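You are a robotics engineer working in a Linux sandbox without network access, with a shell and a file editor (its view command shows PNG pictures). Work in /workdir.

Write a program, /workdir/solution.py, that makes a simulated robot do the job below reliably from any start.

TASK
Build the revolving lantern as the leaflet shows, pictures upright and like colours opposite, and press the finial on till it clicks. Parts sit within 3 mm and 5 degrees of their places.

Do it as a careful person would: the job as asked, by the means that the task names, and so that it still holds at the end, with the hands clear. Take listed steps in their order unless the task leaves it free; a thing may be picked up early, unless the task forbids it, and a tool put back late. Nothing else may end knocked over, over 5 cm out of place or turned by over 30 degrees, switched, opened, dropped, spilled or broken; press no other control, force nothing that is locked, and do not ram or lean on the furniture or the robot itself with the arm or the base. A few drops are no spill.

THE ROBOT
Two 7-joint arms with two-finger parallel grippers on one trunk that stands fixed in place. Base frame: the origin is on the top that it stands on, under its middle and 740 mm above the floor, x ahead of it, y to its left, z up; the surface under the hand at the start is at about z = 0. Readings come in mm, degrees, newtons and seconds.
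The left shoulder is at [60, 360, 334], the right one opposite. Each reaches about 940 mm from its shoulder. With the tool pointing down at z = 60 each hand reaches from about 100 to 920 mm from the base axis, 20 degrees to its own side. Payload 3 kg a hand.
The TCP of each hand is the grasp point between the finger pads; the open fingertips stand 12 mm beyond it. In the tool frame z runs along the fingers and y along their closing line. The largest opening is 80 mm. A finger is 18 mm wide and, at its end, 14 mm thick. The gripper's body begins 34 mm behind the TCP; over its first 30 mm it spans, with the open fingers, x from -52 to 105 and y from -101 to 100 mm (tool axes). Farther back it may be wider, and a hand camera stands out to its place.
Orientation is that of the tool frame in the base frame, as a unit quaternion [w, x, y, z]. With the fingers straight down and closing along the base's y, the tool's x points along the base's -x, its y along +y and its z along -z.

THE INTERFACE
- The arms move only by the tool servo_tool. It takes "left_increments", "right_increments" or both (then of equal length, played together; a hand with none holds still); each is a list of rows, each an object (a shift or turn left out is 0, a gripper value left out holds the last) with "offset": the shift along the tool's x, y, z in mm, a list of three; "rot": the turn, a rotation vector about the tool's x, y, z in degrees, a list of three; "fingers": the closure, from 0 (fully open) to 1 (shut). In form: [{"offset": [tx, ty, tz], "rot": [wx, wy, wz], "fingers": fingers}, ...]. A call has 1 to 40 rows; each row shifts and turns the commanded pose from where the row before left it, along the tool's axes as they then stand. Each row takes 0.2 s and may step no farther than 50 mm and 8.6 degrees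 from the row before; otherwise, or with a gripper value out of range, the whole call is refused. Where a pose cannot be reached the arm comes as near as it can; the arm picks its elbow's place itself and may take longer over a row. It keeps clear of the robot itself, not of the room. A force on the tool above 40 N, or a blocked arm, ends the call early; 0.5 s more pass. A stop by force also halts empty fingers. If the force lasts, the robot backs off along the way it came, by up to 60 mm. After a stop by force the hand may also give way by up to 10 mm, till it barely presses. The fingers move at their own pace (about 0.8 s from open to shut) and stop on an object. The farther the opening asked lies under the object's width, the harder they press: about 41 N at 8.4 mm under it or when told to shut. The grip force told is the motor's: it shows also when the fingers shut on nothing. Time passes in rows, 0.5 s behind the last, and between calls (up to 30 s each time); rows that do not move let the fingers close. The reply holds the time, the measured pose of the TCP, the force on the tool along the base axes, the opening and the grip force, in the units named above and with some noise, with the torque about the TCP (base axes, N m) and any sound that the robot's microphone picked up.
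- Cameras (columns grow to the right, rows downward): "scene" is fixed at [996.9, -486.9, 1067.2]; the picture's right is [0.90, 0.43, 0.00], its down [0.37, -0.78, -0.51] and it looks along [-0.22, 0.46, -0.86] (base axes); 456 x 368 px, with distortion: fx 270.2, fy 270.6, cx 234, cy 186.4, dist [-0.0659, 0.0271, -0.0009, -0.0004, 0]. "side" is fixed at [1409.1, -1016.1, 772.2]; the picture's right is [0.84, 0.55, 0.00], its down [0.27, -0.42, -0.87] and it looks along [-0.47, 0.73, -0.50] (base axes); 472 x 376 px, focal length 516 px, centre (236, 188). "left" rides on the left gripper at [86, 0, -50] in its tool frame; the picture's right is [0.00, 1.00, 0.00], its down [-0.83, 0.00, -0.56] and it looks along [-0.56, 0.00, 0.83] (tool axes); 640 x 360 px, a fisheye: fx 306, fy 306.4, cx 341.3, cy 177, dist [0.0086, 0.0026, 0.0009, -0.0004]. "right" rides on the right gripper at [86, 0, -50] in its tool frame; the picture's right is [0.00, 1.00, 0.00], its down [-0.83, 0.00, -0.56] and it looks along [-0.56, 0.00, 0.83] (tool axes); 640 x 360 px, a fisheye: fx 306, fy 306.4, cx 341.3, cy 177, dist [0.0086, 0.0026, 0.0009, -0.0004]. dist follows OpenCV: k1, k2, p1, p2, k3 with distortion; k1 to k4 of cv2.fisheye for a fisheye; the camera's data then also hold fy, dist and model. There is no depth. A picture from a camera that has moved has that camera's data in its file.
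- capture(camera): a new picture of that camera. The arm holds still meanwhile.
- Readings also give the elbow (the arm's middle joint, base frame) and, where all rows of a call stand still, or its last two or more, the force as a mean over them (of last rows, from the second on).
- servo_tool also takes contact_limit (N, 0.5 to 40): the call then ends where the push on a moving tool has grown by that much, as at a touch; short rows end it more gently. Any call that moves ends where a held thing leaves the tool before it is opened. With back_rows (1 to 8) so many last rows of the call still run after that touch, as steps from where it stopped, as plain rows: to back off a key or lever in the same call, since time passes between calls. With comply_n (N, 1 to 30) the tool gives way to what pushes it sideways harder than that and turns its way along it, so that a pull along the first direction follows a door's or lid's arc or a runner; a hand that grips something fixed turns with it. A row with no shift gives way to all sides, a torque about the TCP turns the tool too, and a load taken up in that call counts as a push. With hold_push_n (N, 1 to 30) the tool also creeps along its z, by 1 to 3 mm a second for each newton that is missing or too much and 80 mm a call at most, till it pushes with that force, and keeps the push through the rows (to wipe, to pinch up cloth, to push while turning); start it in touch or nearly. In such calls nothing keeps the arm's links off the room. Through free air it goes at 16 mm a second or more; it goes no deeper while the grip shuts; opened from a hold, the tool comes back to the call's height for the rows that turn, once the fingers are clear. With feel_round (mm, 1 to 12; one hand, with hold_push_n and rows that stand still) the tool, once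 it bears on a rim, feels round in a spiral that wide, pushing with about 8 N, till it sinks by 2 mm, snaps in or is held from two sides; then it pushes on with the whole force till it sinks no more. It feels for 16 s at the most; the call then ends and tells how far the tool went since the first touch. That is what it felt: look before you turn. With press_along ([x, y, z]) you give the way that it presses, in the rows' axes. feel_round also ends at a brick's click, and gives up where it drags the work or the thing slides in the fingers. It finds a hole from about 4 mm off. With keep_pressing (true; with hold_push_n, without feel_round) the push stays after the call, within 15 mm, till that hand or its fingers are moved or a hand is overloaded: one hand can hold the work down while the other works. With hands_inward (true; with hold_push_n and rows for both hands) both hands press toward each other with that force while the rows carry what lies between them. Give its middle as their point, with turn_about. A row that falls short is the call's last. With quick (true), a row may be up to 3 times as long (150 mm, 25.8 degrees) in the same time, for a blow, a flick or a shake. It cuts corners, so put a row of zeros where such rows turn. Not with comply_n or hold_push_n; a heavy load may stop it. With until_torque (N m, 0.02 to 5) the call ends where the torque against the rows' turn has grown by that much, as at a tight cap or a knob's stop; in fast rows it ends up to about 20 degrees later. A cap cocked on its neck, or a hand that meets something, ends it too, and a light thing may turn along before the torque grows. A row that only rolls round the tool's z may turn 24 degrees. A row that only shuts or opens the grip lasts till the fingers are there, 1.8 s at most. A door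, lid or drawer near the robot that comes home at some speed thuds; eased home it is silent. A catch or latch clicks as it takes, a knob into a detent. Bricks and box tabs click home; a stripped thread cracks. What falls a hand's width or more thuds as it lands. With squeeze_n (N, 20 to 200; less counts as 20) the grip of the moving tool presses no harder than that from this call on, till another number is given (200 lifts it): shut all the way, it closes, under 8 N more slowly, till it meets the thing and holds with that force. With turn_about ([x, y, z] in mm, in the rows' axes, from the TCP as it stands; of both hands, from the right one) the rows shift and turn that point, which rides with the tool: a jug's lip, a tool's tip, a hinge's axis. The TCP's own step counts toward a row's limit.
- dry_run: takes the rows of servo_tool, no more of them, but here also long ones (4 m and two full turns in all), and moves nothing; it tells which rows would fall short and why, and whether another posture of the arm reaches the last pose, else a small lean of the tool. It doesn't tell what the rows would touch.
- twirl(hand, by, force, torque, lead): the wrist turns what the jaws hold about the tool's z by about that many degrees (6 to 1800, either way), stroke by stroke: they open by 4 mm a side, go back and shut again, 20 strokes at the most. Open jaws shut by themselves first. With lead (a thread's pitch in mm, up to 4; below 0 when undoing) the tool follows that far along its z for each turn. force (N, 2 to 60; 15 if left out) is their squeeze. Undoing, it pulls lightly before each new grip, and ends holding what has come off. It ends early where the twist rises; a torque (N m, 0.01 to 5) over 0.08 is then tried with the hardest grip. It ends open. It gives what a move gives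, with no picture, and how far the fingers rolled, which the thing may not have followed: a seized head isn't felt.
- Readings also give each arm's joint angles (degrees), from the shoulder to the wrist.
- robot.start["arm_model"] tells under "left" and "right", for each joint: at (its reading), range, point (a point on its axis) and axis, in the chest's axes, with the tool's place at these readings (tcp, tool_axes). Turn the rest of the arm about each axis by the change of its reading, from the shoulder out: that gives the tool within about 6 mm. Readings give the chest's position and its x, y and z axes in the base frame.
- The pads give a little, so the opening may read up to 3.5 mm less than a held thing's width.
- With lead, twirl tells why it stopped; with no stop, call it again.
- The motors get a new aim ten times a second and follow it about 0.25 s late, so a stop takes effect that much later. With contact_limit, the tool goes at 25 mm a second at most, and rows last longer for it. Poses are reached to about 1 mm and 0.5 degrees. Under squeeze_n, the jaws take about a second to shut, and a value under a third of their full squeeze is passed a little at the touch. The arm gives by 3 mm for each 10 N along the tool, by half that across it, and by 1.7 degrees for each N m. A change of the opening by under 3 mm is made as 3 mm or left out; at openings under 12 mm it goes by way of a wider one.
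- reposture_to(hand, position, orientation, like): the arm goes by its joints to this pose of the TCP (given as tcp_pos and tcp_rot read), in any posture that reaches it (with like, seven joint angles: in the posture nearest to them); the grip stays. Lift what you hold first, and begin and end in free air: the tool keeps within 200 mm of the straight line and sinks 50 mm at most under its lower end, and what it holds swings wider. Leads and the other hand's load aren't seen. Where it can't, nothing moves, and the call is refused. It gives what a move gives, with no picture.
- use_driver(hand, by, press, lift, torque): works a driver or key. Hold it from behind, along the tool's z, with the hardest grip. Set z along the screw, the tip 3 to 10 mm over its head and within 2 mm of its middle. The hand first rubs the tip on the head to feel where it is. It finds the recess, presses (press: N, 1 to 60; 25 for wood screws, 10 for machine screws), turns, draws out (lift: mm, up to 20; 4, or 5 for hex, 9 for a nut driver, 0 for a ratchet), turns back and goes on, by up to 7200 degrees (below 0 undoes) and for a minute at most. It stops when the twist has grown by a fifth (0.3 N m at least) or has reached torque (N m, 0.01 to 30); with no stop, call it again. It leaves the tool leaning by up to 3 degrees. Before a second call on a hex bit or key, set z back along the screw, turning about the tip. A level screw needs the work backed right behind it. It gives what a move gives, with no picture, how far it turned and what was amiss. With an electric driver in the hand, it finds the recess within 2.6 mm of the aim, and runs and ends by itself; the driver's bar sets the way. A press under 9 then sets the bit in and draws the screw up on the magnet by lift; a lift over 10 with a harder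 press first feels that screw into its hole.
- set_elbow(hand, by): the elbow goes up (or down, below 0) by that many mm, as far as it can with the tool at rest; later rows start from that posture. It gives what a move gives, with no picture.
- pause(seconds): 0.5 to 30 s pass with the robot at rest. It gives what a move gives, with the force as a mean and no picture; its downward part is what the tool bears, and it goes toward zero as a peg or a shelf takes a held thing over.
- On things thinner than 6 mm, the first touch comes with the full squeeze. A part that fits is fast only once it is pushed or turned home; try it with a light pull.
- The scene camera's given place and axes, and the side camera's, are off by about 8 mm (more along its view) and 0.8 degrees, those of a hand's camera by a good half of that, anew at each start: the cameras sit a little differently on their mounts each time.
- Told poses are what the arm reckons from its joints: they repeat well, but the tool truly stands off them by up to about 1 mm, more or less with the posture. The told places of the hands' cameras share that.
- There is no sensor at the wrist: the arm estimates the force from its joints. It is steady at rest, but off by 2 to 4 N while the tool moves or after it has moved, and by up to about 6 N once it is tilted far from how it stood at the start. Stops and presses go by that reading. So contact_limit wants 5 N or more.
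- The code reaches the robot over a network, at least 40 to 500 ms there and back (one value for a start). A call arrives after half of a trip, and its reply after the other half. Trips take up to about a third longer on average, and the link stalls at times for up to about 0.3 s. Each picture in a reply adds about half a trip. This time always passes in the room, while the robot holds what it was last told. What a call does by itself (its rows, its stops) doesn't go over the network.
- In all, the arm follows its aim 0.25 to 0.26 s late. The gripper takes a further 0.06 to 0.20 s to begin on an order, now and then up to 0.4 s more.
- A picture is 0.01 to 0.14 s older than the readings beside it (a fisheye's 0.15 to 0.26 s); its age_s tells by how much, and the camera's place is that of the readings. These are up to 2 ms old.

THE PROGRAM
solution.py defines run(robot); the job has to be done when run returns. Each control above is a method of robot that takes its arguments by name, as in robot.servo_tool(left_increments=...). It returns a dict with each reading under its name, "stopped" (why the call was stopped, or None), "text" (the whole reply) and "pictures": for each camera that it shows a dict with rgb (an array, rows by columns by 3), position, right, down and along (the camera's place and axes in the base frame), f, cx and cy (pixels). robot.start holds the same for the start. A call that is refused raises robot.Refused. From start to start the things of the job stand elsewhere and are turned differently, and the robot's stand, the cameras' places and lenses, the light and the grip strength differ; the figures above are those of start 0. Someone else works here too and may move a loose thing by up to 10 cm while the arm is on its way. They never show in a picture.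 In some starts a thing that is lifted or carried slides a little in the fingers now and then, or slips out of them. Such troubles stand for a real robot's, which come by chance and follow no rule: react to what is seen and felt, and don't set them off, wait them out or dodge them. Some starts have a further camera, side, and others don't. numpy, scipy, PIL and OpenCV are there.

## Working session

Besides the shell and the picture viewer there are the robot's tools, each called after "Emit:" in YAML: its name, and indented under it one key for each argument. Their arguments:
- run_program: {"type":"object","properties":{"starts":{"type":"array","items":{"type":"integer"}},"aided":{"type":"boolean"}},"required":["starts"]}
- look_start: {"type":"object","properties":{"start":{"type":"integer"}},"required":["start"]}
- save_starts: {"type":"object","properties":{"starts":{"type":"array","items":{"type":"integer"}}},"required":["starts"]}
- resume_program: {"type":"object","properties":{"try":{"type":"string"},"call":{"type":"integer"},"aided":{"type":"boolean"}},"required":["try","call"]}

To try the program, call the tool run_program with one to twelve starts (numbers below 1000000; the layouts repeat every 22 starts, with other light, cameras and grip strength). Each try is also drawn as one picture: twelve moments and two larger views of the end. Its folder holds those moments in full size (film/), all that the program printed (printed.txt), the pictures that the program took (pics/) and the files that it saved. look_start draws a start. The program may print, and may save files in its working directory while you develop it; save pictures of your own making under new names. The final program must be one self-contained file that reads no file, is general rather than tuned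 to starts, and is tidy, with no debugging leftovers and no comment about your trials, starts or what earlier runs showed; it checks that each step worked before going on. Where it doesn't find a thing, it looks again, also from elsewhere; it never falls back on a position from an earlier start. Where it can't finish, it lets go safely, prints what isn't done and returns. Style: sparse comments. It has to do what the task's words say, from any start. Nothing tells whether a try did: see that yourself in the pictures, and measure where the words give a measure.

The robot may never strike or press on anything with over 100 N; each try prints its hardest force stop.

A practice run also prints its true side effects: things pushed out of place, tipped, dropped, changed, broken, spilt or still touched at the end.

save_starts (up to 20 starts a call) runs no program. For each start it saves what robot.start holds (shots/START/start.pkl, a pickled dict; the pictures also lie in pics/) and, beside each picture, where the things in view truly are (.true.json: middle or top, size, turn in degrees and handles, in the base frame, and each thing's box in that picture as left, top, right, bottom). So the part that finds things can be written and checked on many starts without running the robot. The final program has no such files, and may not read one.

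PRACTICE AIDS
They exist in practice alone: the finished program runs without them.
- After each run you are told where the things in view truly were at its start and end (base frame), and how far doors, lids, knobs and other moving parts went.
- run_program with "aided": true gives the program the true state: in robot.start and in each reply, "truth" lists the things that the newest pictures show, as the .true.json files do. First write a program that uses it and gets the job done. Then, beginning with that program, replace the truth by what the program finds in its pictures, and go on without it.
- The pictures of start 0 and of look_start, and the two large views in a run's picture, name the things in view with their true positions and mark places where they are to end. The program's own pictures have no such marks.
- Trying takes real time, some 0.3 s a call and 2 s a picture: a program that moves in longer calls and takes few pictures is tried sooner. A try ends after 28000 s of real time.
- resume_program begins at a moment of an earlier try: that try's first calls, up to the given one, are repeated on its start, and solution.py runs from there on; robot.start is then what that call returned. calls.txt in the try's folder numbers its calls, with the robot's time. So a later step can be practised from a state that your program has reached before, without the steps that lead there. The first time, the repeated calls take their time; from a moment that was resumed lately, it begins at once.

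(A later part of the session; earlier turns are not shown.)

Emit:
run_program:
  starts: [223,224,225,226,227,228]

```text
start 223: the program ran to its end; ended at 1070 s after 664 calls; force stops 0; side effects: none; picture: runs/096_start223/film.png
truly, at the start (base frame, mm): lantern base middle [647.0, -55.0, 11.0], turned -116.0 degrees; lantern light middle [641.0, 100.0, 9.0], turned -115.0 degrees; spindle middle [733.0, 87.0, 47.0], turned 94.0 degrees; paper drum middle [860.0, 329.0, 36.0], turned 173.0 degrees; grooved post middle [730.0, 127.0, 73.0], turned 94.0 degrees; grooved post middle [727.0, 167.0, 73.0], turned 94.0 degrees; grooved post middle [725.0, 207.0, 73.0], turned 94.0 degrees; grooved post middle [722.0, 247.0, 73.0], turned 94.0 degrees; yellow lantern panel middle [886.0, 430.0, 63.0], turned 89.0 degrees; pink lantern panel middle [852.0, 431.0, 63.0], turned 89.0 degrees; yellow lantern panel middle [814.0, 431.0, 63.0], turned 89.0 degrees; pink lantern panel middle [776.0, 432.0, 63.0], turned 89.0 degrees; top frame middle [752.0, -344.0, 18.0], turned -176.0 degrees; lantern roof middle [842.0, -157.0, 31.0], turned -12.0 degrees; finial middle [834.0, 57.0, 9.0], turned -19.0 degrees; beater middle [405.0, -194.0, 63.0], turned -90.0 degrees
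truly, at the end (base frame, mm): lantern base middle [647.0, -55.0, 11.0], turned -116.0 degrees; lantern light middle [647.0, -55.0, 27.0], turned -35.0 degrees; spindle middle [647.0, -55.0, 65.0], turned 64.0 degrees; paper drum middle [648.0, -55.0, 87.0], turned 106.0 degrees; grooved post middle [718.0, -31.0, 73.0], turned 63.0 degrees; grooved post middle [576.0, -80.0, 73.0], turned 64.0 degrees; grooved post middle [671.0, -126.0, 73.0], turned 64.0 degrees; grooved post middle [623.0, 16.0, 73.0], turned 64.0 degrees; yellow lantern panel middle [624.0, -103.0, 73.0], turned 154.0 degrees; pink lantern panel middle [599.0, -32.0, 73.0], turned 64.0 degrees; yellow lantern panel middle [671.0, -7.0, 73.0], turned -26.0 degrees; pink lantern panel middle [694.0, -78.0, 73.0], turned 64.0 degrees; top frame middle [647.0, -55.0, 134.0], turned -116.0 degrees; lantern roof middle [648.0, -55.0, 163.0], turned -26.0 degrees; finial middle [648.0, -55.0, 201.0], turned 139.0 degrees; xylophone leaflet middle [559.0, 380.0, 133.0], turned -90.0 degrees
The lantern is built.

start 224: the program ran to its end; ended at 1266 s after 716 calls; force stops 0; side effects: none; picture: runs/096_start224/film.png
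truly, at the start (base frame, mm): lantern base middle [573.0, -8.0, 11.0], turned -100.0 degrees; lantern light middle [824.0, -20.0, 9.0], turned -155.0 degrees; spindle middle [731.0, 84.0, 47.0], turned 83.0 degrees; paper drum middle [854.0, 73.0, 36.0], turned 127.0 degrees; grooved post middle [736.0, 124.0, 73.0], turned 83.0 degrees; grooved post middle [741.0, 164.0, 73.0], turned 83.0 degrees; grooved post middle [745.0, 203.0, 73.0], turned 83.0 degrees; grooved post middle [750.0, 243.0, 73.0], turned 83.0 degrees; yellow lantern panel middle [823.0, 345.0, 63.0], turned 97.0 degrees; pink lantern panel middle [790.0, 341.0, 63.0], turned 97.0 degrees; yellow lantern panel middle [752.0, 336.0, 63.0], turned 97.0 degrees; pink lantern panel middle [714.0, 331.0, 63.0], turned 97.0 degrees; top frame middle [828.0, -411.0, 17.0], turned -92.0 degrees; lantern roof middle [788.0, -222.0, 31.0], turned 60.0 degrees; finial middle [716.0, -29.0, 9.0], turned -152.0 degrees; beater middle [405.0, -244.0, 63.0], turned -90.0 degrees
truly, at the end (base frame, mm): lantern base middle [600.0, -5.0, 11.0], turned -110.0 degrees; lantern light middle [600.0, -5.0, 27.0], turned -158.0 degrees; spindle middle [600.0, -5.0, 65.0], turned 30.0 degrees; paper drum middle [600.0, -5.0, 87.0], turned -66.0 degrees; grooved post middle [632.0, -73.0, 73.0], turned 70.0 degrees; grooved post middle [532.0, -37.0, 73.0], turned -20.0 degrees; grooved post middle [668.0, 27.0, 73.0], turned -20.0 degrees; grooved post middle [568.0, 63.0, 73.0], turned -20.0 degrees; yellow lantern panel middle [650.0, -23.0, 73.0], turned 70.0 degrees; pink lantern panel middle [582.0, -55.0, 73.0], turned -20.0 degrees; yellow lantern panel middle [550.0, 12.0, 73.0], turned -110.0 degrees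; pink lantern panel middle [618.0, 45.0, 73.0], turned -20.0 degrees; top frame middle [600.0, -5.0, 134.0], turned -110.0 degrees; lantern roof middle [601.0, -5.0, 163.0], turned 70.0 degrees; finial middle [601.0, -5.0, 201.0], turned -79.0 degrees; lantern leaflet middle [549.0, -423.0, 133.0], turned 90.0 degrees
The lantern is built.

start 225: the program ran to its end; ended at 1217 s after 798 calls; force stops 0; side effects: none; picture: runs/096_start225/film.png
truly, at the start (base frame, mm): lantern base middle [715.0, -62.0, 11.0], turned 99.0 degrees; lantern light middle [836.0, 76.0, 9.0], turned -2.0 degrees; spindle middle [734.0, 82.0, 47.0], turned 84.0 degrees; paper drum middle [853.0, 189.0, 36.0], turned 49.0 degrees; grooved post middle [738.0, 122.0, 73.0], turned 84.0 degrees; grooved post middle [742.0, 162.0, 73.0], turned 84.0 degrees; grooved post middle [746.0, 202.0, 73.0], turned 84.0 degrees; grooved post middle [750.0, 242.0, 73.0], turned 84.0 degrees; yellow lantern panel middle [846.0, 363.0, 63.0], turned 80.0 degrees; pink lantern panel middle [813.0, 369.0, 63.0], turned 80.0 degrees; yellow lantern panel middle [776.0, 376.0, 63.0], turned 80.0 degrees; pink lantern panel middle [738.0, 382.0, 63.0], turned 80.0 degrees; top frame middle [800.0, -457.0, 18.0], turned 33.0 degrees; lantern roof middle [821.0, -245.0, 31.0], turned 123.0 degrees; finial middle [854.0, -28.0, 9.0], turned -72.0 degrees; xylophone leaflet middle [559.0, 330.0, 133.0], turned -90.0 degrees
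truly, at the end (base frame, mm): lantern base middle [735.0, -104.0, 11.0], turned 65.0 degrees; lantern light middle [734.0, -105.0, 27.0], turned -70.0 degrees; spindle middle [734.0, -105.0, 65.0], turned 29.0 degrees; paper drum middle [734.0, -105.0, 87.0], turned -80.0 degrees; grooved post middle [761.0, -174.0, 73.0], turned 66.0 degrees; grooved post middle [805.0, -78.0, 73.0], turned 155.0 degrees; grooved post middle [665.0, -130.0, 73.0], turned -115.0 degrees; grooved post middle [709.0, -34.0, 73.0], turned -25.0 degrees; yellow lantern panel middle [716.0, -148.0, 73.0], turned -18.0 degrees; pink lantern panel middle [688.0, -82.0, 73.0], turned -114.0 degrees; yellow lantern panel middle [758.0, -56.0, 73.0], turned 155.0 degrees; pink lantern panel middle [783.0, -125.0, 73.0], turned 66.0 degrees; top frame middle [736.0, -104.0, 134.0], turned 66.0 degrees; lantern roof middle [736.0, -104.0, 163.0], turned 66.0 degrees; finial middle [736.0, -104.0, 201.0], turned -69.0 degrees; lantern leaflet middle [545.0, -424.0, 133.0], turned 89.0 degrees
The lantern is built.

start 226: the program ran to its end; ended at 1109 s after 667 calls; force stops 0; side effects: none; picture: runs/096_start226/film.png
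truly, at the start (base frame, mm): lantern base middle [654.0, 48.0, 11.0], turned 61.0 degrees; lantern light middle [859.0, -20.0, 9.0], turned -86.0 degrees; spindle middle [731.0, 197.0, 47.0], turned 90.0 degrees; paper drum middle [835.0, 261.0, 36.0], turned -163.0 degrees; grooved post middle [731.0, 237.0, 73.0], turned 90.0 degrees; grooved post middle [730.0, 277.0, 73.0], turned 90.0 degrees; grooved post middle [730.0, 317.0, 73.0], turned 90.0 degrees; grooved post middle [730.0, 357.0, 73.0], turned 90.0 degrees; yellow lantern panel middle [849.0, 464.0, 63.0], turned 99.0 degrees; pink lantern panel middle [816.0, 459.0, 63.0], turned 99.0 degrees; yellow lantern panel middle [778.0, 452.0, 63.0], turned 99.0 degrees; pink lantern panel middle [741.0, 446.0, 63.0], turned 99.0 degrees; top frame middle [771.0, -359.0, 14.0], turned 98.0 degrees; lantern roof middle [778.0, -159.0, 31.0], turned 89.0 degrees; finial middle [862.0, 88.0, 9.0], turned -146.0 degrees; lantern leaflet middle [551.0, -330.0, 133.0], turned 90.0 degrees
truly, at the end (base frame, mm): lantern base middle [655.0, 48.0, 11.0], turned 61.0 degrees; lantern light middle [656.0, 48.0, 27.0], turned 169.0 degrees; spindle middle [656.0, 48.0, 65.0], turned 60.0 degrees; paper drum middle [657.0, 48.0, 87.0], turned -110.0 degrees; grooved post middle [728.0, 68.0, 73.0], turned 61.0 degrees; grooved post middle [635.0, 120.0, 73.0], turned 60.0 degrees; grooved post middle [583.0, 28.0, 73.0], turned 150.0 degrees; grooved post middle [676.0, -24.0, 73.0], turned 61.0 degrees; yellow lantern panel middle [702.0, 22.0, 73.0], turned 61.0 degrees; pink lantern panel middle [630.0, 2.0, 73.0], turned -29.0 degrees; yellow lantern panel middle [609.0, 74.0, 73.0], turned 60.0 degrees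; pink lantern panel middle [681.0, 94.0, 73.0], turned 151.0 degrees; top frame middle [655.0, 49.0, 134.0], turned 151.0 degrees; lantern roof middle [655.0, 48.0, 163.0], turned 151.0 degrees; finial middle [655.0, 48.0, 201.0], turned 45.0 degrees; xylophone leaflet middle [559.0, 430.0, 133.0], turned -90.0 degrees
The lantern is built.

start 227: the program ran to its end; ended at 1139 s after 769 calls; force stops 0; side effects: none; picture: runs/096_start227/film.png
truly, at the start (base frame, mm): lantern base middle [584.0, -95.0, 11.0], turned 8.0 degrees; lantern light middle [890.0, 124.0, 9.0], turned -115.0 degrees; spindle middle [701.0, 46.0, 47.0], turned 89.0 degrees; paper drum middle [911.0, -147.0, 36.0], turned -145.0 degrees; grooved post middle [702.0, 86.0, 73.0], turned 89.0 degrees; grooved post middle [703.0, 126.0, 73.0], turned 89.0 degrees; grooved post middle [703.0, 166.0, 73.0], turned 89.0 degrees; grooved post middle [704.0, 206.0, 73.0], turned 89.0 degrees; yellow lantern panel middle [872.0, 308.0, 63.0], turned 86.0 degrees; pink lantern panel middle [839.0, 310.0, 63.0], turned 86.0 degrees; yellow lantern panel middle [801.0, 312.0, 63.0], turned 86.0 degrees; pink lantern panel middle [763.0, 315.0, 63.0], turned 86.0 degrees; top frame middle [751.0, -462.0, 18.0], turned 64.0 degrees; lantern roof middle [751.0, -154.0, 31.0], turned 98.0 degrees; finial middle [776.0, 1.0, 9.0], turned -17.0 degrees; gift box leaflet middle [551.0, 720.0, 133.0], turned 90.0 degrees
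truly, at the end (base frame, mm): lantern base middle [584.0, -95.0, 11.0], turned 7.0 degrees; lantern light middle [585.0, -95.0, 27.0], turned -121.0 degrees; paper drum middle [585.0, -95.0, 87.0], turned -36.0 degrees; grooved post middle [525.0, -49.0, 73.0], turned 98.0 degrees; grooved post middle [630.0, -36.0, 73.0], turned 7.0 degrees; grooved post middle [538.0, -155.0, 73.0], turned -173.0 degrees; grooved post middle [643.0, -141.0, 73.0], turned 97.0 degrees; yellow lantern panel middle [578.0, -43.0, 73.0], turned 7.0 degrees; pink lantern panel middle [636.0, -89.0, 73.0], turned 97.0 degrees; yellow lantern panel middle [591.0, -147.0, 73.0], turned 7.0 degrees; pink lantern panel middle [532.0, -102.0, 73.0], turned 97.0 degrees; top frame middle [584.0, -95.0, 134.0], turned 7.0 degrees; lantern roof middle [584.0, -95.0, 163.0], turned 7.0 degrees; finial middle [584.0, -95.0, 201.0], turned -158.0 degrees; lantern leaflet middle [541.0, -445.0, 133.0], turned 90.0 degrees; trestle middle [404.0, -418.0, 70.0], turned -90.0 degrees
The lantern is built.

start 228: the program ran to its end; ended at 1196 s after 682 calls; force stops 0; side effects: none; picture: runs/096_start228/film.png
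truly, at the start (base frame, mm): lantern base middle [622.0, 99.0, 11.0], turned -119.0 degrees; lantern light middle [808.0, 253.0, 9.0], turned 117.0 degrees; spindle middle [706.0, 237.0, 47.0], turned 86.0 degrees; paper drum middle [837.0, 93.0, 36.0], turned -167.0 degrees; grooved post middle [709.0, 277.0, 73.0], turned 86.0 degrees; grooved post middle [712.0, 317.0, 73.0], turned 86.0 degrees; grooved post middle [715.0, 357.0, 73.0], turned 86.0 degrees; grooved post middle [718.0, 397.0, 73.0], turned 86.0 degrees; yellow lantern panel middle [897.0, 400.0, 63.0], turned 92.0 degrees; pink lantern panel middle [863.0, 398.0, 63.0], turned 92.0 degrees; yellow lantern panel middle [825.0, 397.0, 63.0], turned 92.0 degrees; pink lantern panel middle [787.0, 395.0, 63.0], turned 92.0 degrees; top frame middle [779.0, -351.0, 14.0], turned 159.0 degrees; lantern roof middle [796.0, -88.0, 31.0], turned 95.0 degrees; finial middle [749.0, 46.0, 9.0], turned 131.0 degrees; xylophone leaflet middle [559.0, 480.0, 133.0], turned -90.0 degrees
truly, at the end (base frame, mm): lantern base middle [623.0, 99.0, 11.0], turned -119.0 degrees; lantern light middle [622.0, 99.0, 27.0], turned 73.0 degrees; spindle middle [622.0, 99.0, 65.0], turned 30.0 degrees; paper drum middle [622.0, 99.0, 87.0], turned 177.0 degrees; grooved post middle [551.0, 79.0, 73.0], turned 61.0 degrees; grooved post middle [695.0, 119.0, 73.0], turned 61.0 degrees; grooved post middle [602.0, 171.0, 73.0], turned 151.0 degrees; grooved post middle [643.0, 27.0, 73.0], turned 61.0 degrees; yellow lantern panel middle [598.0, 53.0, 73.0], turned -29.0 degrees; pink lantern panel middle [669.0, 72.0, 73.0], turned 61.0 degrees; yellow lantern panel middle [649.0, 145.0, 73.0], turned -30.0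 degrees; pink lantern panel middle [576.0, 125.0, 73.0], turned 61.0 degrees; top frame middle [623.0, 98.0, 134.0], turned -119.0 degrees; lantern roof middle [623.0, 99.0, 163.0], turned 61.0 degrees; finial middle [623.0, 99.0, 201.0], turned 74.0 degrees; xylophone leaflet middle [559.0, 480.0, 133.0], turned -90.0 degrees
The lantern is built.
```

View /workdir/runs/096_start225/film.png

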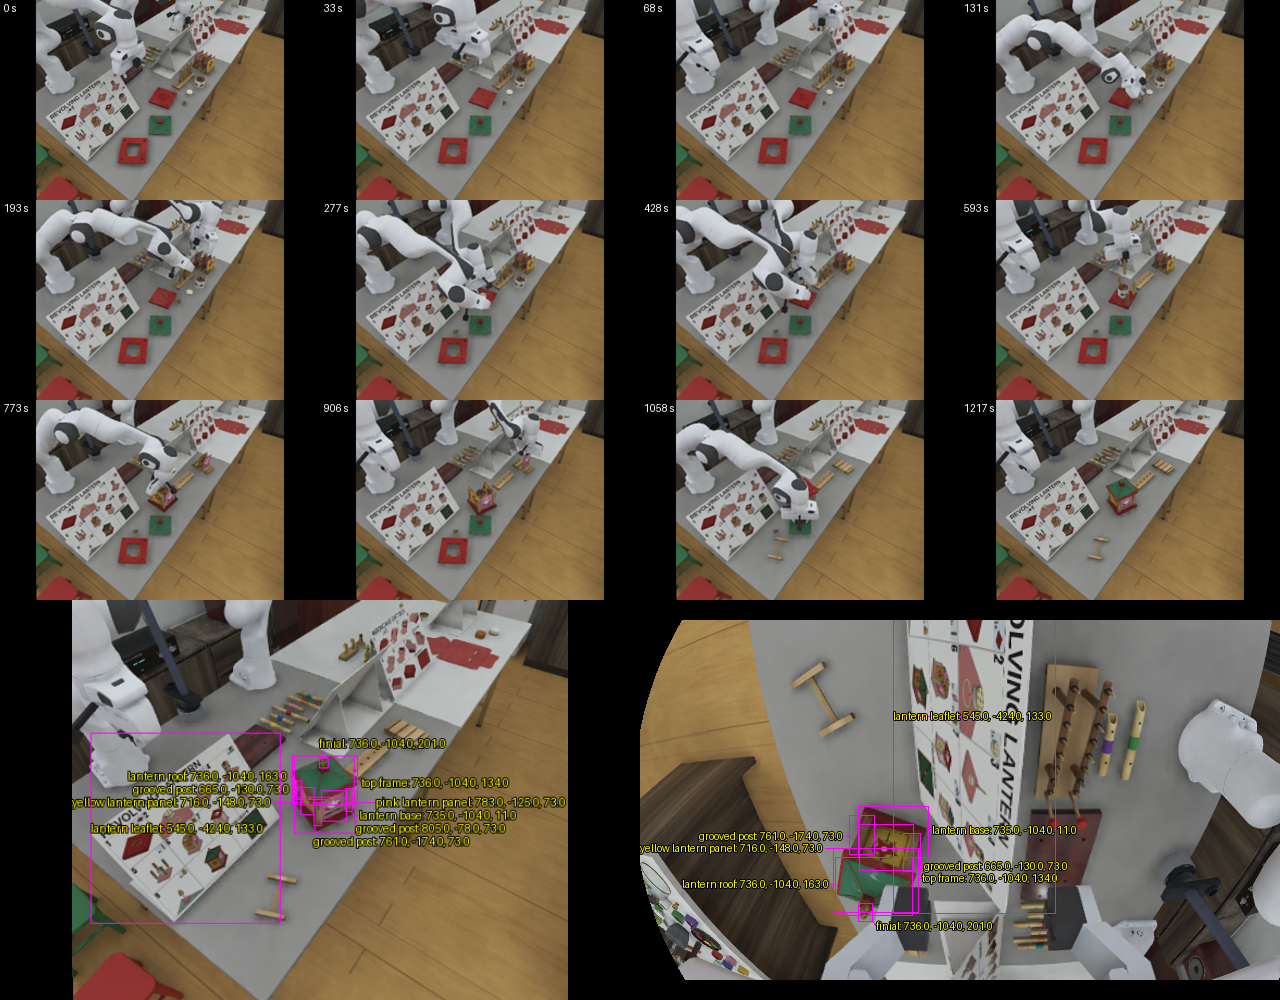

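```bash
cd /workdir && ls runs/096_start225 runs/096_start225/pics | head -150 && wc -l runs/096_start225/calls.txt && cat runs/096_start225/printed.txt && ls src dev | head -120
```

```text
runs/096_start225:
calls.txt
film
film.png
pics
printed.txt
solution.py

runs/096_start225/pics:
000_left.json
000_left.png
000_right.json
000_right.png
000_scene.json
000_scene.png
000_side.json
000_side.png
016_right.json
016_right.png
021_right.json
021_right.png
026_right.json
026_right.png
030_right.json
030_right.png
035_right.json
035_right.png
038_right.json
038_right.png
048_left.json
048_left.png
053_left.json
053_left.png
058_left.json
058_left.png
062_left.json
062_left.png
067_left.json
067_left.png
070_left.json
070_left.png
079_right.json
079_right.png
096_right.json
096_right.png
103_right.json
103_right.png
108_left.json
108_left.png
118_right.json
118_right.png
119_left.json
119_left.png
122_right.json
122_right.png
123_left.json
123_left.png
128_right.json
128_right.png
129_left.json
129_left.png
133_right.json
133_right.png
134_left.json
134_left.png
143_right.json
143_right.png
161_right.json
161_right.png
172_left.json
172_left.png
185_left.json
185_left.png
186_right.json
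186_right.png
189_left.json
189_left.png
190_right.json
190_right.png
194_left.json
194_left.png
195_right.json
195_right.png
200_left.json
200_left.png
201_right.json
201_right.png
208_right.json
208_right.png
221_right.json
221_right.png
240_right.json
240_right.png
241_left.json
241_left.png
244_right.json
244_right.png
245_left.json
245_left.png
250_right.json
250_right.png
251_left.json
251_left.png
258_right.json
258_right.png
259_left.json
259_left.png
272_left.json
272_left.png
288_left.json
288_left.png
289_right.json
289_right.png
292_left.json
292_left.png
293_right.json
293_right.png
297_left.json
297_left.png
298_right.json
298_right.png
302_left.json
302_left.png
303_right.json
303_right.png
312_right.json
312_right.png
324_right.json
324_right.png
325_left.json
325_left.png
328_right.json
328_right.png
329_left.json
329_left.png
333_right.json
333_right.png
334_left.json
334_left.png
338_right.json
338_right.png
339_left.json
339_left.png
349_left.json
349_left.png
361_left.json
361_left.png
362_right.json
362_right.png
366_left.json
798 runs/096_start225/calls.txt
The lantern is built.
dev:
build.py
cp.py
cpb.py
data.py
det.py
det2.py
det3.py
det4.py
dims.py
draw.py
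drops_a.pkl
drops_all.pkl
drops_b.pkl
e1.py
e10.py
e11.py
e12.py
e13.py
e14.py
e15.py
e16.py
e2.py
e3.py
e4.py
e5.py
e6.py
e7.py
e8.py
e9.py
est.py
ev.sh
ev2.sh
ev3.sh
exp.py
feas.py
feas2.py
feas3.py
feas4.py
feas5.py
final_091.py
final_095.py
fv.py
g1.py
g2.py
g3.py
g4.py
g5.py
g6.py
g7.py
g8.py
hooks.py
kin.py
lg.sh
lib0.py
load.py
m1.py
m2.py
m3.py
m4.py
m5.py
m6.py
m7.py
meas.py
mem.py
mk.sh
mock.py
montage.py
p1.py
p2.py
p3.py
panels_all.pkl
par.sh
pl.sh
plan1.py
res.py
show.py
src_060
src_062
src_070
src_074
src_080
src_082
src_085
src_087pre
src_089
src_090
src_094
st.py
sub.py
t1.py
t10.py
t11.py
t12.py
t13.py
t14.py
t15.py
t16.py
t17.py
t178.py
t178b.py
t18.py
t185.py
t2.py
t3.py
t4.py
t40.py
t41.py
t42.py
t43.py
t44.py
t45.py
t46.py
t5.py
t50.py
t51.py
t52.py
t53.py
t54.py
t55.py
```

```bash
cd /workdir && ls src && grep -n "def " solution.py | sed -n 1,200p
```

```text
a_geom.py
b_arm.py
c_parts.py
d_view.py
e_find.py
f_fit.py
f_mounts.py
g_scene.py
h_plan.py
i_body.py
j_build.py
k_planner.py
l_rescue.py
m_builder.py
n_run.py
34:    def __init__(self, name, how='is not where it was'):
41:def pose(x=0., y=0., z=0., yaw=0., pitch=0., roll=0.):
48:def twist(d):
55:def moved(T, shift):
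61:def apply(T, points):
65:def inv(T):
69:def unit(v):
73:def dot(a, b):
77:def yaw_of(T):
81:def lean_of(T):
85:def rotvec(R):
89:def tool_pose(point, heading, tilt=0., spin=0.):
101:    def __init__(self, hand, chest):
127:    def from_readings(self, angles):
130:    def to_readings(self, q):
133:    def frames(self, q):
146:    def allows(self, q):
149:    def may_reach(self, T):
154:    def solve(self, T, swivel):
187:    def follow(self, q, T, steps):
202:    def hand_balls(self, gap):
207:    def balls(self, q, tool_balls=None):
213:def placed_balls(T, balls):
221:def clearances(solids, balls, cap=60.):
243:def cast(solids, eye, rays):
262:def box(hx, hy, z0, z1, x=0., y=0., paint=None):
266:def rod(r, z0, z1, paint=None):
270:def ball(r, z, paint=None):
274:def slope(x0, z0, x1, z1, half_width, paint=None):
318:def kind_of(name):
322:def middle_of(kind):
326:def footing(kind, T):
331:def upended(kind, T):
335:def placed(T, solids):
339:def solids_of(name, T):
345:def ramp(x, start, end):
349:def likeness(paint, rgb):
387:def finger_boxes(gap):
395:    def __init__(self, picture, hand, tool, gap):
411:    def eye(self):
414:    def project(self, points):
420:    def local_rays(self, pixels):
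427:    def rays(self, pixels):
430:    def shows(self, pixels, margin=3):
434:    def sees(self, points, solids=(), slack=3.):
439:    def read(self, image, pixels):
443:    def colours(self, points):
446:    def table_colours(self):
450:    def balance(self, grey):
462:def grid(*axes):
468:def spots(paint, weight, z, points):
472:def circle(r, n=12, x=0.):
477:def outline(hx, hy, n=5):
515:    def __init__(self, views, solids, x_range=(440, 960), y_range=(-720, 1000)):
535:    def plane(self, z):
543:    def layer(self, paint, z):
552:    def clutter(self):
560:    def find(self, kind, count=1, floor=0, apart=40):
580:    def find_panels(self, tint):
597:    def unexplained(self, paint, heights):
611:    def find_fallen(self, kind, tint, count=16):
623:        def scores(R, t):
654:def edges(solid, eye, step):
658:    def line(middle, axis):
663:    def ring(middle, u, v, r):
688:def paints_hit(solids, eye, rays):
700:def visible_outline(view, own, others):
725:def trace(view, pixels, normals, paints, reach):
746:def leverage(T, points, gradients):
752:def outline_terms(view, own, others, reach):
763:def robust_solve(J, offsets, sure, prior, stiffness, reach):
772:def fit(views, shape, T, spread, others, pivot=None, reaches=(8, 4, 2)):
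803:def ray_miss(p1, r1, p2, r2):
811:def shared_features(views, slack):
834:def pad_rays(views):
840:    def pixels(p):
853:def calibrate(views, slack, pad_weight):
862:    def misses(x):
910:    def __init__(self):
913:    def copy(self):
918:    def riders(self, name):
921:    def solids(self, but=()):
924:    def move(self, name, T):
932:    def straighten(self):
937:    def measure(self, name, views, start=None, reaches=(8, 4, 2)):
948:    def pinpoint(self, name, views, start):
953:    def find_leaflets(self, views):
963:    def find(self, kind, views, maps, least=FOUND):
979:    def find_all(self, views):
989:    def find_fallen(self, name, views, maps):
1010:    def find_leaning(self, name, views, seats):
1019:    def find_panel(self, name, views, maps):
1032:        def darkness(T):
1045:    def note(self, name, T, carrier=None, slanted=False):
1054:    def yellowness(self, panel, views):
1066:def cover(solids, radius=8.):
1079:def upward(tool):
1084:def rate(arm, poses, rise, ways, gap, solids, now):
1120:def waypoints(arm, start, goal, count=900):
1131:def route(arm, start, goal, tool_balls, solids, margin):
1137:    def free(q):
1143:    def clear(a, b):
1147:    def shortened(way):
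1182:    def __init__(self, robot):
1190:    def call(self, control, **arguments):
1198:    def tool(self, hand):
1203:    def joints(self, hand):
1206:    def gap(self, hand):
1209:    def force(self, hand):
1212:    def held(self, hand):
1215:    def obstacles(self, but=(), scene=None):
1218:    def bulk(self, hand, q, margin=0., tool_balls=((0, -55, -50, 75), (0, 55, -50, 75), (50, 0, -60, 75))):
1223:    def gets_to(self, hand, T):
1228:    def glide(self, hand, T, speed=150., gap=None, **options):
1244:    def nudge(self, hand, shift, speed=150., **options):
1247:    def fingers(self, hand, gap):
1250:    def travel(self, hand, goal):
1272:    def swing(self, hand, q, halvings=3):
1287:    def posture(self, hand, point, heading, tilt, spin):
1292:    def park(self, hand):
1301:    def approach(self, hand, goal):
1306:    def look(self, hand, past_load=True, settle=True):
1316:    def survey(self, shift):
1324:    def adjust_cameras(self, views):
1337:    def get_bearings(self):
1355:def grips(tips, tilts, along=(0,), aside=(0,)):
1361:def turns(count):
1365:def lying_grip(yaw, tilt):
1408:def level(T):
1412:def swung(tool, point):
1418:def facing(seat, T, count):
1424:def refit(views, shape, T, others, pivot, tight, wide, rises=(0,)):
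1436:    def call(self, control, **arguments):
1444:    def locate(self, hand, name):
1468:    def grasp(self, grasp):
1499:    def pick(self, grasp):
1511:    def release(self, hand, T, carrier=None):
1518:    def ease_off(self, hand):
1524:    def set_down(self, hand, T):
1534:    def post_witness(self, hand, seat):
1562:    def watch(self, hands, support, but=(), first=False):
1586:    def measure_load(self, hand, views):
1597:    def sight(self, hands, support, first=False):
1605:    def insert(self, hand, support, seat):
1610:        def goal(rise, aside=(0, 0)):
1614:        def short():
1617:        def entered():
1649:    def press(self, hand):
1658:    def put_back(self, hand):
1666:    def check(self, name, views):
1680:    def seek(self, name, hand):
1686:        def remoteness(lookout):
1690:        def around(span, solids):
1715:    def find_seated(self, name, views):
1732:    def find_tipped(self, name, views):
1736:        def close(T):
1747:    def vacancies(self, name):
1754:        def spoils(other, support, seat):
1772:def merit(plans):
1776:def outlook(kind):
1783:def slides(balls, shift, others, room):
1791:    def __init__(self, robot):
1795:    def parts(self, kind):
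1798:    def waiting(self, kind):
1801:    def toppled(self, name):
1807:    def finished(self, shift=0.):
1815:    def luck(self, hand, starts):
1820:    def reach(self, hand, kind, poses, rise, solids, grips=None, ways=()):
1833:    def seatings(self, kind, scene):
1838:    def plans(self, name, poses, scene, seatings, but=()):
1845:        def best(i, seat):
1854:    def prospects(self, name, poses, scene):
1858:    def assign(self, kind, scene, seatings, but=()):
1871:    def most_urgent(self, kind, plans):
1879:    def shifts(self, whole, kind):
1896:    def handle(self, names, shift):
1916:    def holds_on_finial(self, poses, scene):
1924:    def finial_in_reach(self, poses, scene):
1927:    def strokes(self, name, worth):
1952:    def sweeps(self, hand, strokes):
1960:def rim_grips(tips):
1966:def low_grips(heights, radius):
1984:def guises(kind, T):
1989:    def outlets(self, hand, name, grips):
2000:    def holds(self, hand, name, spare):
2008:    def rescues(self, name, poses, solids):
2025:    def salvage(self, name):
2034:    def inspect(self, hand):
2047:    def meeting(self, hand):
2071:    def hand_over(self, hand):
2090:    def deliver(self, hand):
2103:    def put_back(self, hand):
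2112:    def pull(self, grasp, shift):
2122:    def drag(self, kind, plans):
2141:    def rake(self, name, worth):
2178:    def regrip(self, hand):
2204:    def carry_finial(self, finished, least=0.):
2238:    def bring_out_finial(self, shift=0.):
2240:        def now_and_later():
2249:    def lay_out_finial(self):
```

```bash
cd /workdir && sed -n 455,690p runs/096_start225/calls.txt | cut -c1-150; ls runs/096_start225/pics/*.png | sed 's/.*\///' | tail -90 | tr '\n' ' '
```

```text
455 692.4 s reposture_to
456 694.4 s reposture_to
457 696.5 s reposture_to
458 698.5 s reposture_to
459 699.6 s pause
460 699.6 s capture
461 702.1 s servo_tool
462 703.9 s servo_tool
463 704.7 s servo_tool
464 706.0 s servo_tool
465 707.6 s servo_tool
466 708.8 s servo_tool
467 710.0 s reposture_to
468 711.8 s reposture_to
469 712.8 s reposture_to
470 714.9 s reposture_to
471 716.7 s reposture_to
472 717.8 s pause
473 717.8 s capture
474 718.0 s capture
475 721.2 s servo_tool
476 722.3 s pause
477 722.4 s capture
478 722.5 s capture
479 725.6 s servo_tool
480 734.2 s servo_tool
481 735.4 s servo_tool
482 736.6 s pause
483 736.7 s capture
484 736.8 s capture
485 740.6 s servo_tool
486 741.4 s servo_tool
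487 742.4 s pause
488 742.5 s capture
489 742.6 s capture
490 746.1 s servo_tool
491 746.9 s servo_tool
492 747.9 s pause
493 748.0 s capture
494 748.1 s capture
495 752.1 s servo_tool
496 753.4 s servo_tool
497 754.5 s pause
498 754.6 s capture
499 754.7 s capture
500 757.1 s servo_tool
501 759.1 s servo_tool
502 761.0 s servo_tool
503 763.0 s reposture_to
504 764.9 s reposture_to
505 766.9 s reposture_to
506 768.6 s reposture_to
507 770.1 s reposture_to
508 771.2 s pause
509 771.3 s capture
510 773.5 s servo_tool
511 775.2 s servo_tool
512 776.6 s servo_tool
513 778.2 s servo_tool
514 780.4 s servo_tool
515 782.4 s reposture_to
516 784.1 s reposture_to
517 785.2 s pause
518 785.3 s capture
519 785.4 s capture
520 788.6 s reposture_to
521 790.6 s reposture_to
522 792.8 s reposture_to
523 795.2 s reposture_to
524 796.3 s pause
525 796.4 s capture
526 796.5 s capture
527 800.0 s servo_tool
528 801.0 s pause
529 801.1 s capture
530 801.2 s capture
531 804.7 s servo_tool
532 813.3 s servo_tool
533 814.4 s servo_tool
534 815.5 s pause
535 815.6 s capture
536 815.7 s capture
537 818.7 s servo_tool
538 819.7 s servo_tool
539 820.7 s pause
540 820.8 s capture
541 820.9 s capture
542 824.3 s servo_tool
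543 825.1 s servo_tool
544 826.1 s pause
545 826.2 s capture
546 826.4 s capture
547 830.1 s servo_tool
548 831.5 s servo_tool
549 832.6 s pause
550 832.6 s capture
551 832.8 s capture
552 837.0 s servo_tool
553 838.6 s reposture_to
554 841.0 s reposture_to
555 842.5 s reposture_to
556 843.6 s pause
557 843.7 s capture
558 846.1 s servo_tool
559 847.9 s servo_tool
560 848.7 s servo_tool
561 849.6 s servo_tool
562 851.2 s servo_tool
563 852.4 s servo_tool
564 854.0 s reposture_to
565 855.5 s reposture_to
566 857.3 s reposture_to
567 859.3 s reposture_to
568 862.5 s reposture_to
569 863.6 s pause
570 863.7 s capture
571 863.8 s capture
572 867.2 s servo_tool
573 868.3 s pause
574 868.4 s capture
575 868.5 s capture
576 872.0 s servo_tool
577 880.6 s servo_tool
578 881.8 s servo_tool
579 882.9 s pause
580 882.9 s capture
581 883.1 s capture
582 886.4 s servo_tool
583 887.8 s servo_tool
584 888.9 s pause
585 888.9 s capture
586 889.1 s capture
587 891.6 s servo_tool
588 893.7 s reposture_to
589 895.9 s reposture_to
590 897.1 s reposture_to
591 898.2 s pause
592 898.3 s capture
593 900.6 s servo_tool
594 902.4 s servo_tool
595 903.2 s servo_tool
596 904.1 s servo_tool
597 905.7 s servo_tool
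598 906.9 s servo_tool
599 909.2 s reposture_to
600 911.3 s reposture_to
601 913.4 s reposture_to
602 914.2 s reposture_to
603 916.8 s reposture_to
604 918.4 s reposture_to
605 919.9 s reposture_to
606 921.0 s pause
607 921.1 s capture
608 921.2 s capture
609 924.4 s servo_tool
610 925.5 s pause
611 925.6 s capture
612 925.7 s capture
613 929.1 s servo_tool
614 937.7 s servo_tool
615 938.7 s servo_tool
616 939.7 s pause
617 939.8 s capture
618 939.9 s capture
619 943.6 s servo_tool
620 945.1 s servo_tool
621 946.2 s pause
622 946.3 s capture
623 946.4 s capture
624 949.4 s servo_tool
625 951.1 s reposture_to
626 953.6 s reposture_to
627 955.7 s reposture_to
628 957.8 s reposture_to
629 958.8 s pause
630 958.9 s capture
631 960.6 s servo_tool
632 962.2 s servo_tool
633 963.4 s servo_tool
634 964.4 s servo_tool
635 966.1 s servo_tool
636 967.0 s servo_tool
637 968.3 s reposture_to
638 969.4 s pause
639 969.5 s capture
640 971.2 s servo_tool
641 973.0 s servo_tool
642 974.2 s servo_tool
643 975.2 s servo_tool
644 976.9 s servo_tool
645 977.8 s servo_tool
646 979.2 s reposture_to
647 980.3 s pause
648 980.4 s capture
649 982.2 s servo_tool
650 983.8 s servo_tool
651 985.2 s servo_tool
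652 986.2 s servo_tool
653 987.8 s servo_tool
654 988.6 s servo_tool
655 990.0 s reposture_to
656 991.1 s pause
657 991.2 s capture
658 993.0 s servo_tool
659 994.8 s servo_tool
660 996.0 s servo_tool
661 997.2 s servo_tool
662 999.0 s servo_tool
663 1000.4 s servo_tool
664 1001.9 s reposture_to
665 1002.9 s pause
666 1003.0 s capture
667 1004.4 s servo_tool
668 1006.1 s servo_tool
669 1007.3 s servo_tool
670 1008.9 s servo_tool
671 1010.1 s servo_tool
672 1011.5 s reposture_to
673 1013.1 s reposture_to
674 1014.1 s reposture_to
675 1017.2 s reposture_to
676 1018.7 s reposture_to
677 1019.8 s reposture_to
678 1020.9 s pause
679 1020.9 s capture
680 1021.1 s capture
681 1025.2 s servo_tool
682 1026.2 s pause
683 1026.3 s capture
684 1026.5 s capture
685 1030.4 s servo_tool
686 1032.2 s servo_tool
687 1033.3 s pause
688 1033.3 s capture
689 1033.5 s capture
690 1037.2 s servo_tool
473_right.png 476_left.png 477_right.png 483_left.png 484_right.png 487_left.png 488_right.png 492_left.png 493_right.png 497_left.png 498_right.png 507_left.png 520_left.png 521_right.png 524_left.png 525_right.png 531_left.png 532_right.png 536_left.png 537_right.png 541_left.png 542_right.png 546_left.png 547_right.png 557_right.png 567_right.png 568_left.png 574_right.png 575_left.png 578_right.png 579_left.png 585_right.png 586_left.png 590_right.png 591_left.png 595_right.png 596_left.png 600_right.png 601_left.png 607_left.png 621_left.png 622_right.png 625_left.png 626_right.png 631_left.png 632_right.png 636_left.png 637_right.png 643_left.png 659_left.png 660_right.png 663_left.png 664_right.png 669_left.png 670_right.png 674_left.png 675_right.png 683_right.png 692_right.png 701_right.png 710_right.png 719_right.png 733_right.png 734_left.png 737_right.png 738_left.png 742_right.png 743_left.png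 747_right.png 748_left.png 758_right.png 772_right.png 773_left.png 776_right.png 777_left.png 781_right.png 782_left.png 786_right.png 787_left.png 795_right.png 809_right.png 813_right.png 829_right.png 830_left.png 833_right.png 834_left.png 839_right.png 840_left.png 850_right.png 851_left.png 
```

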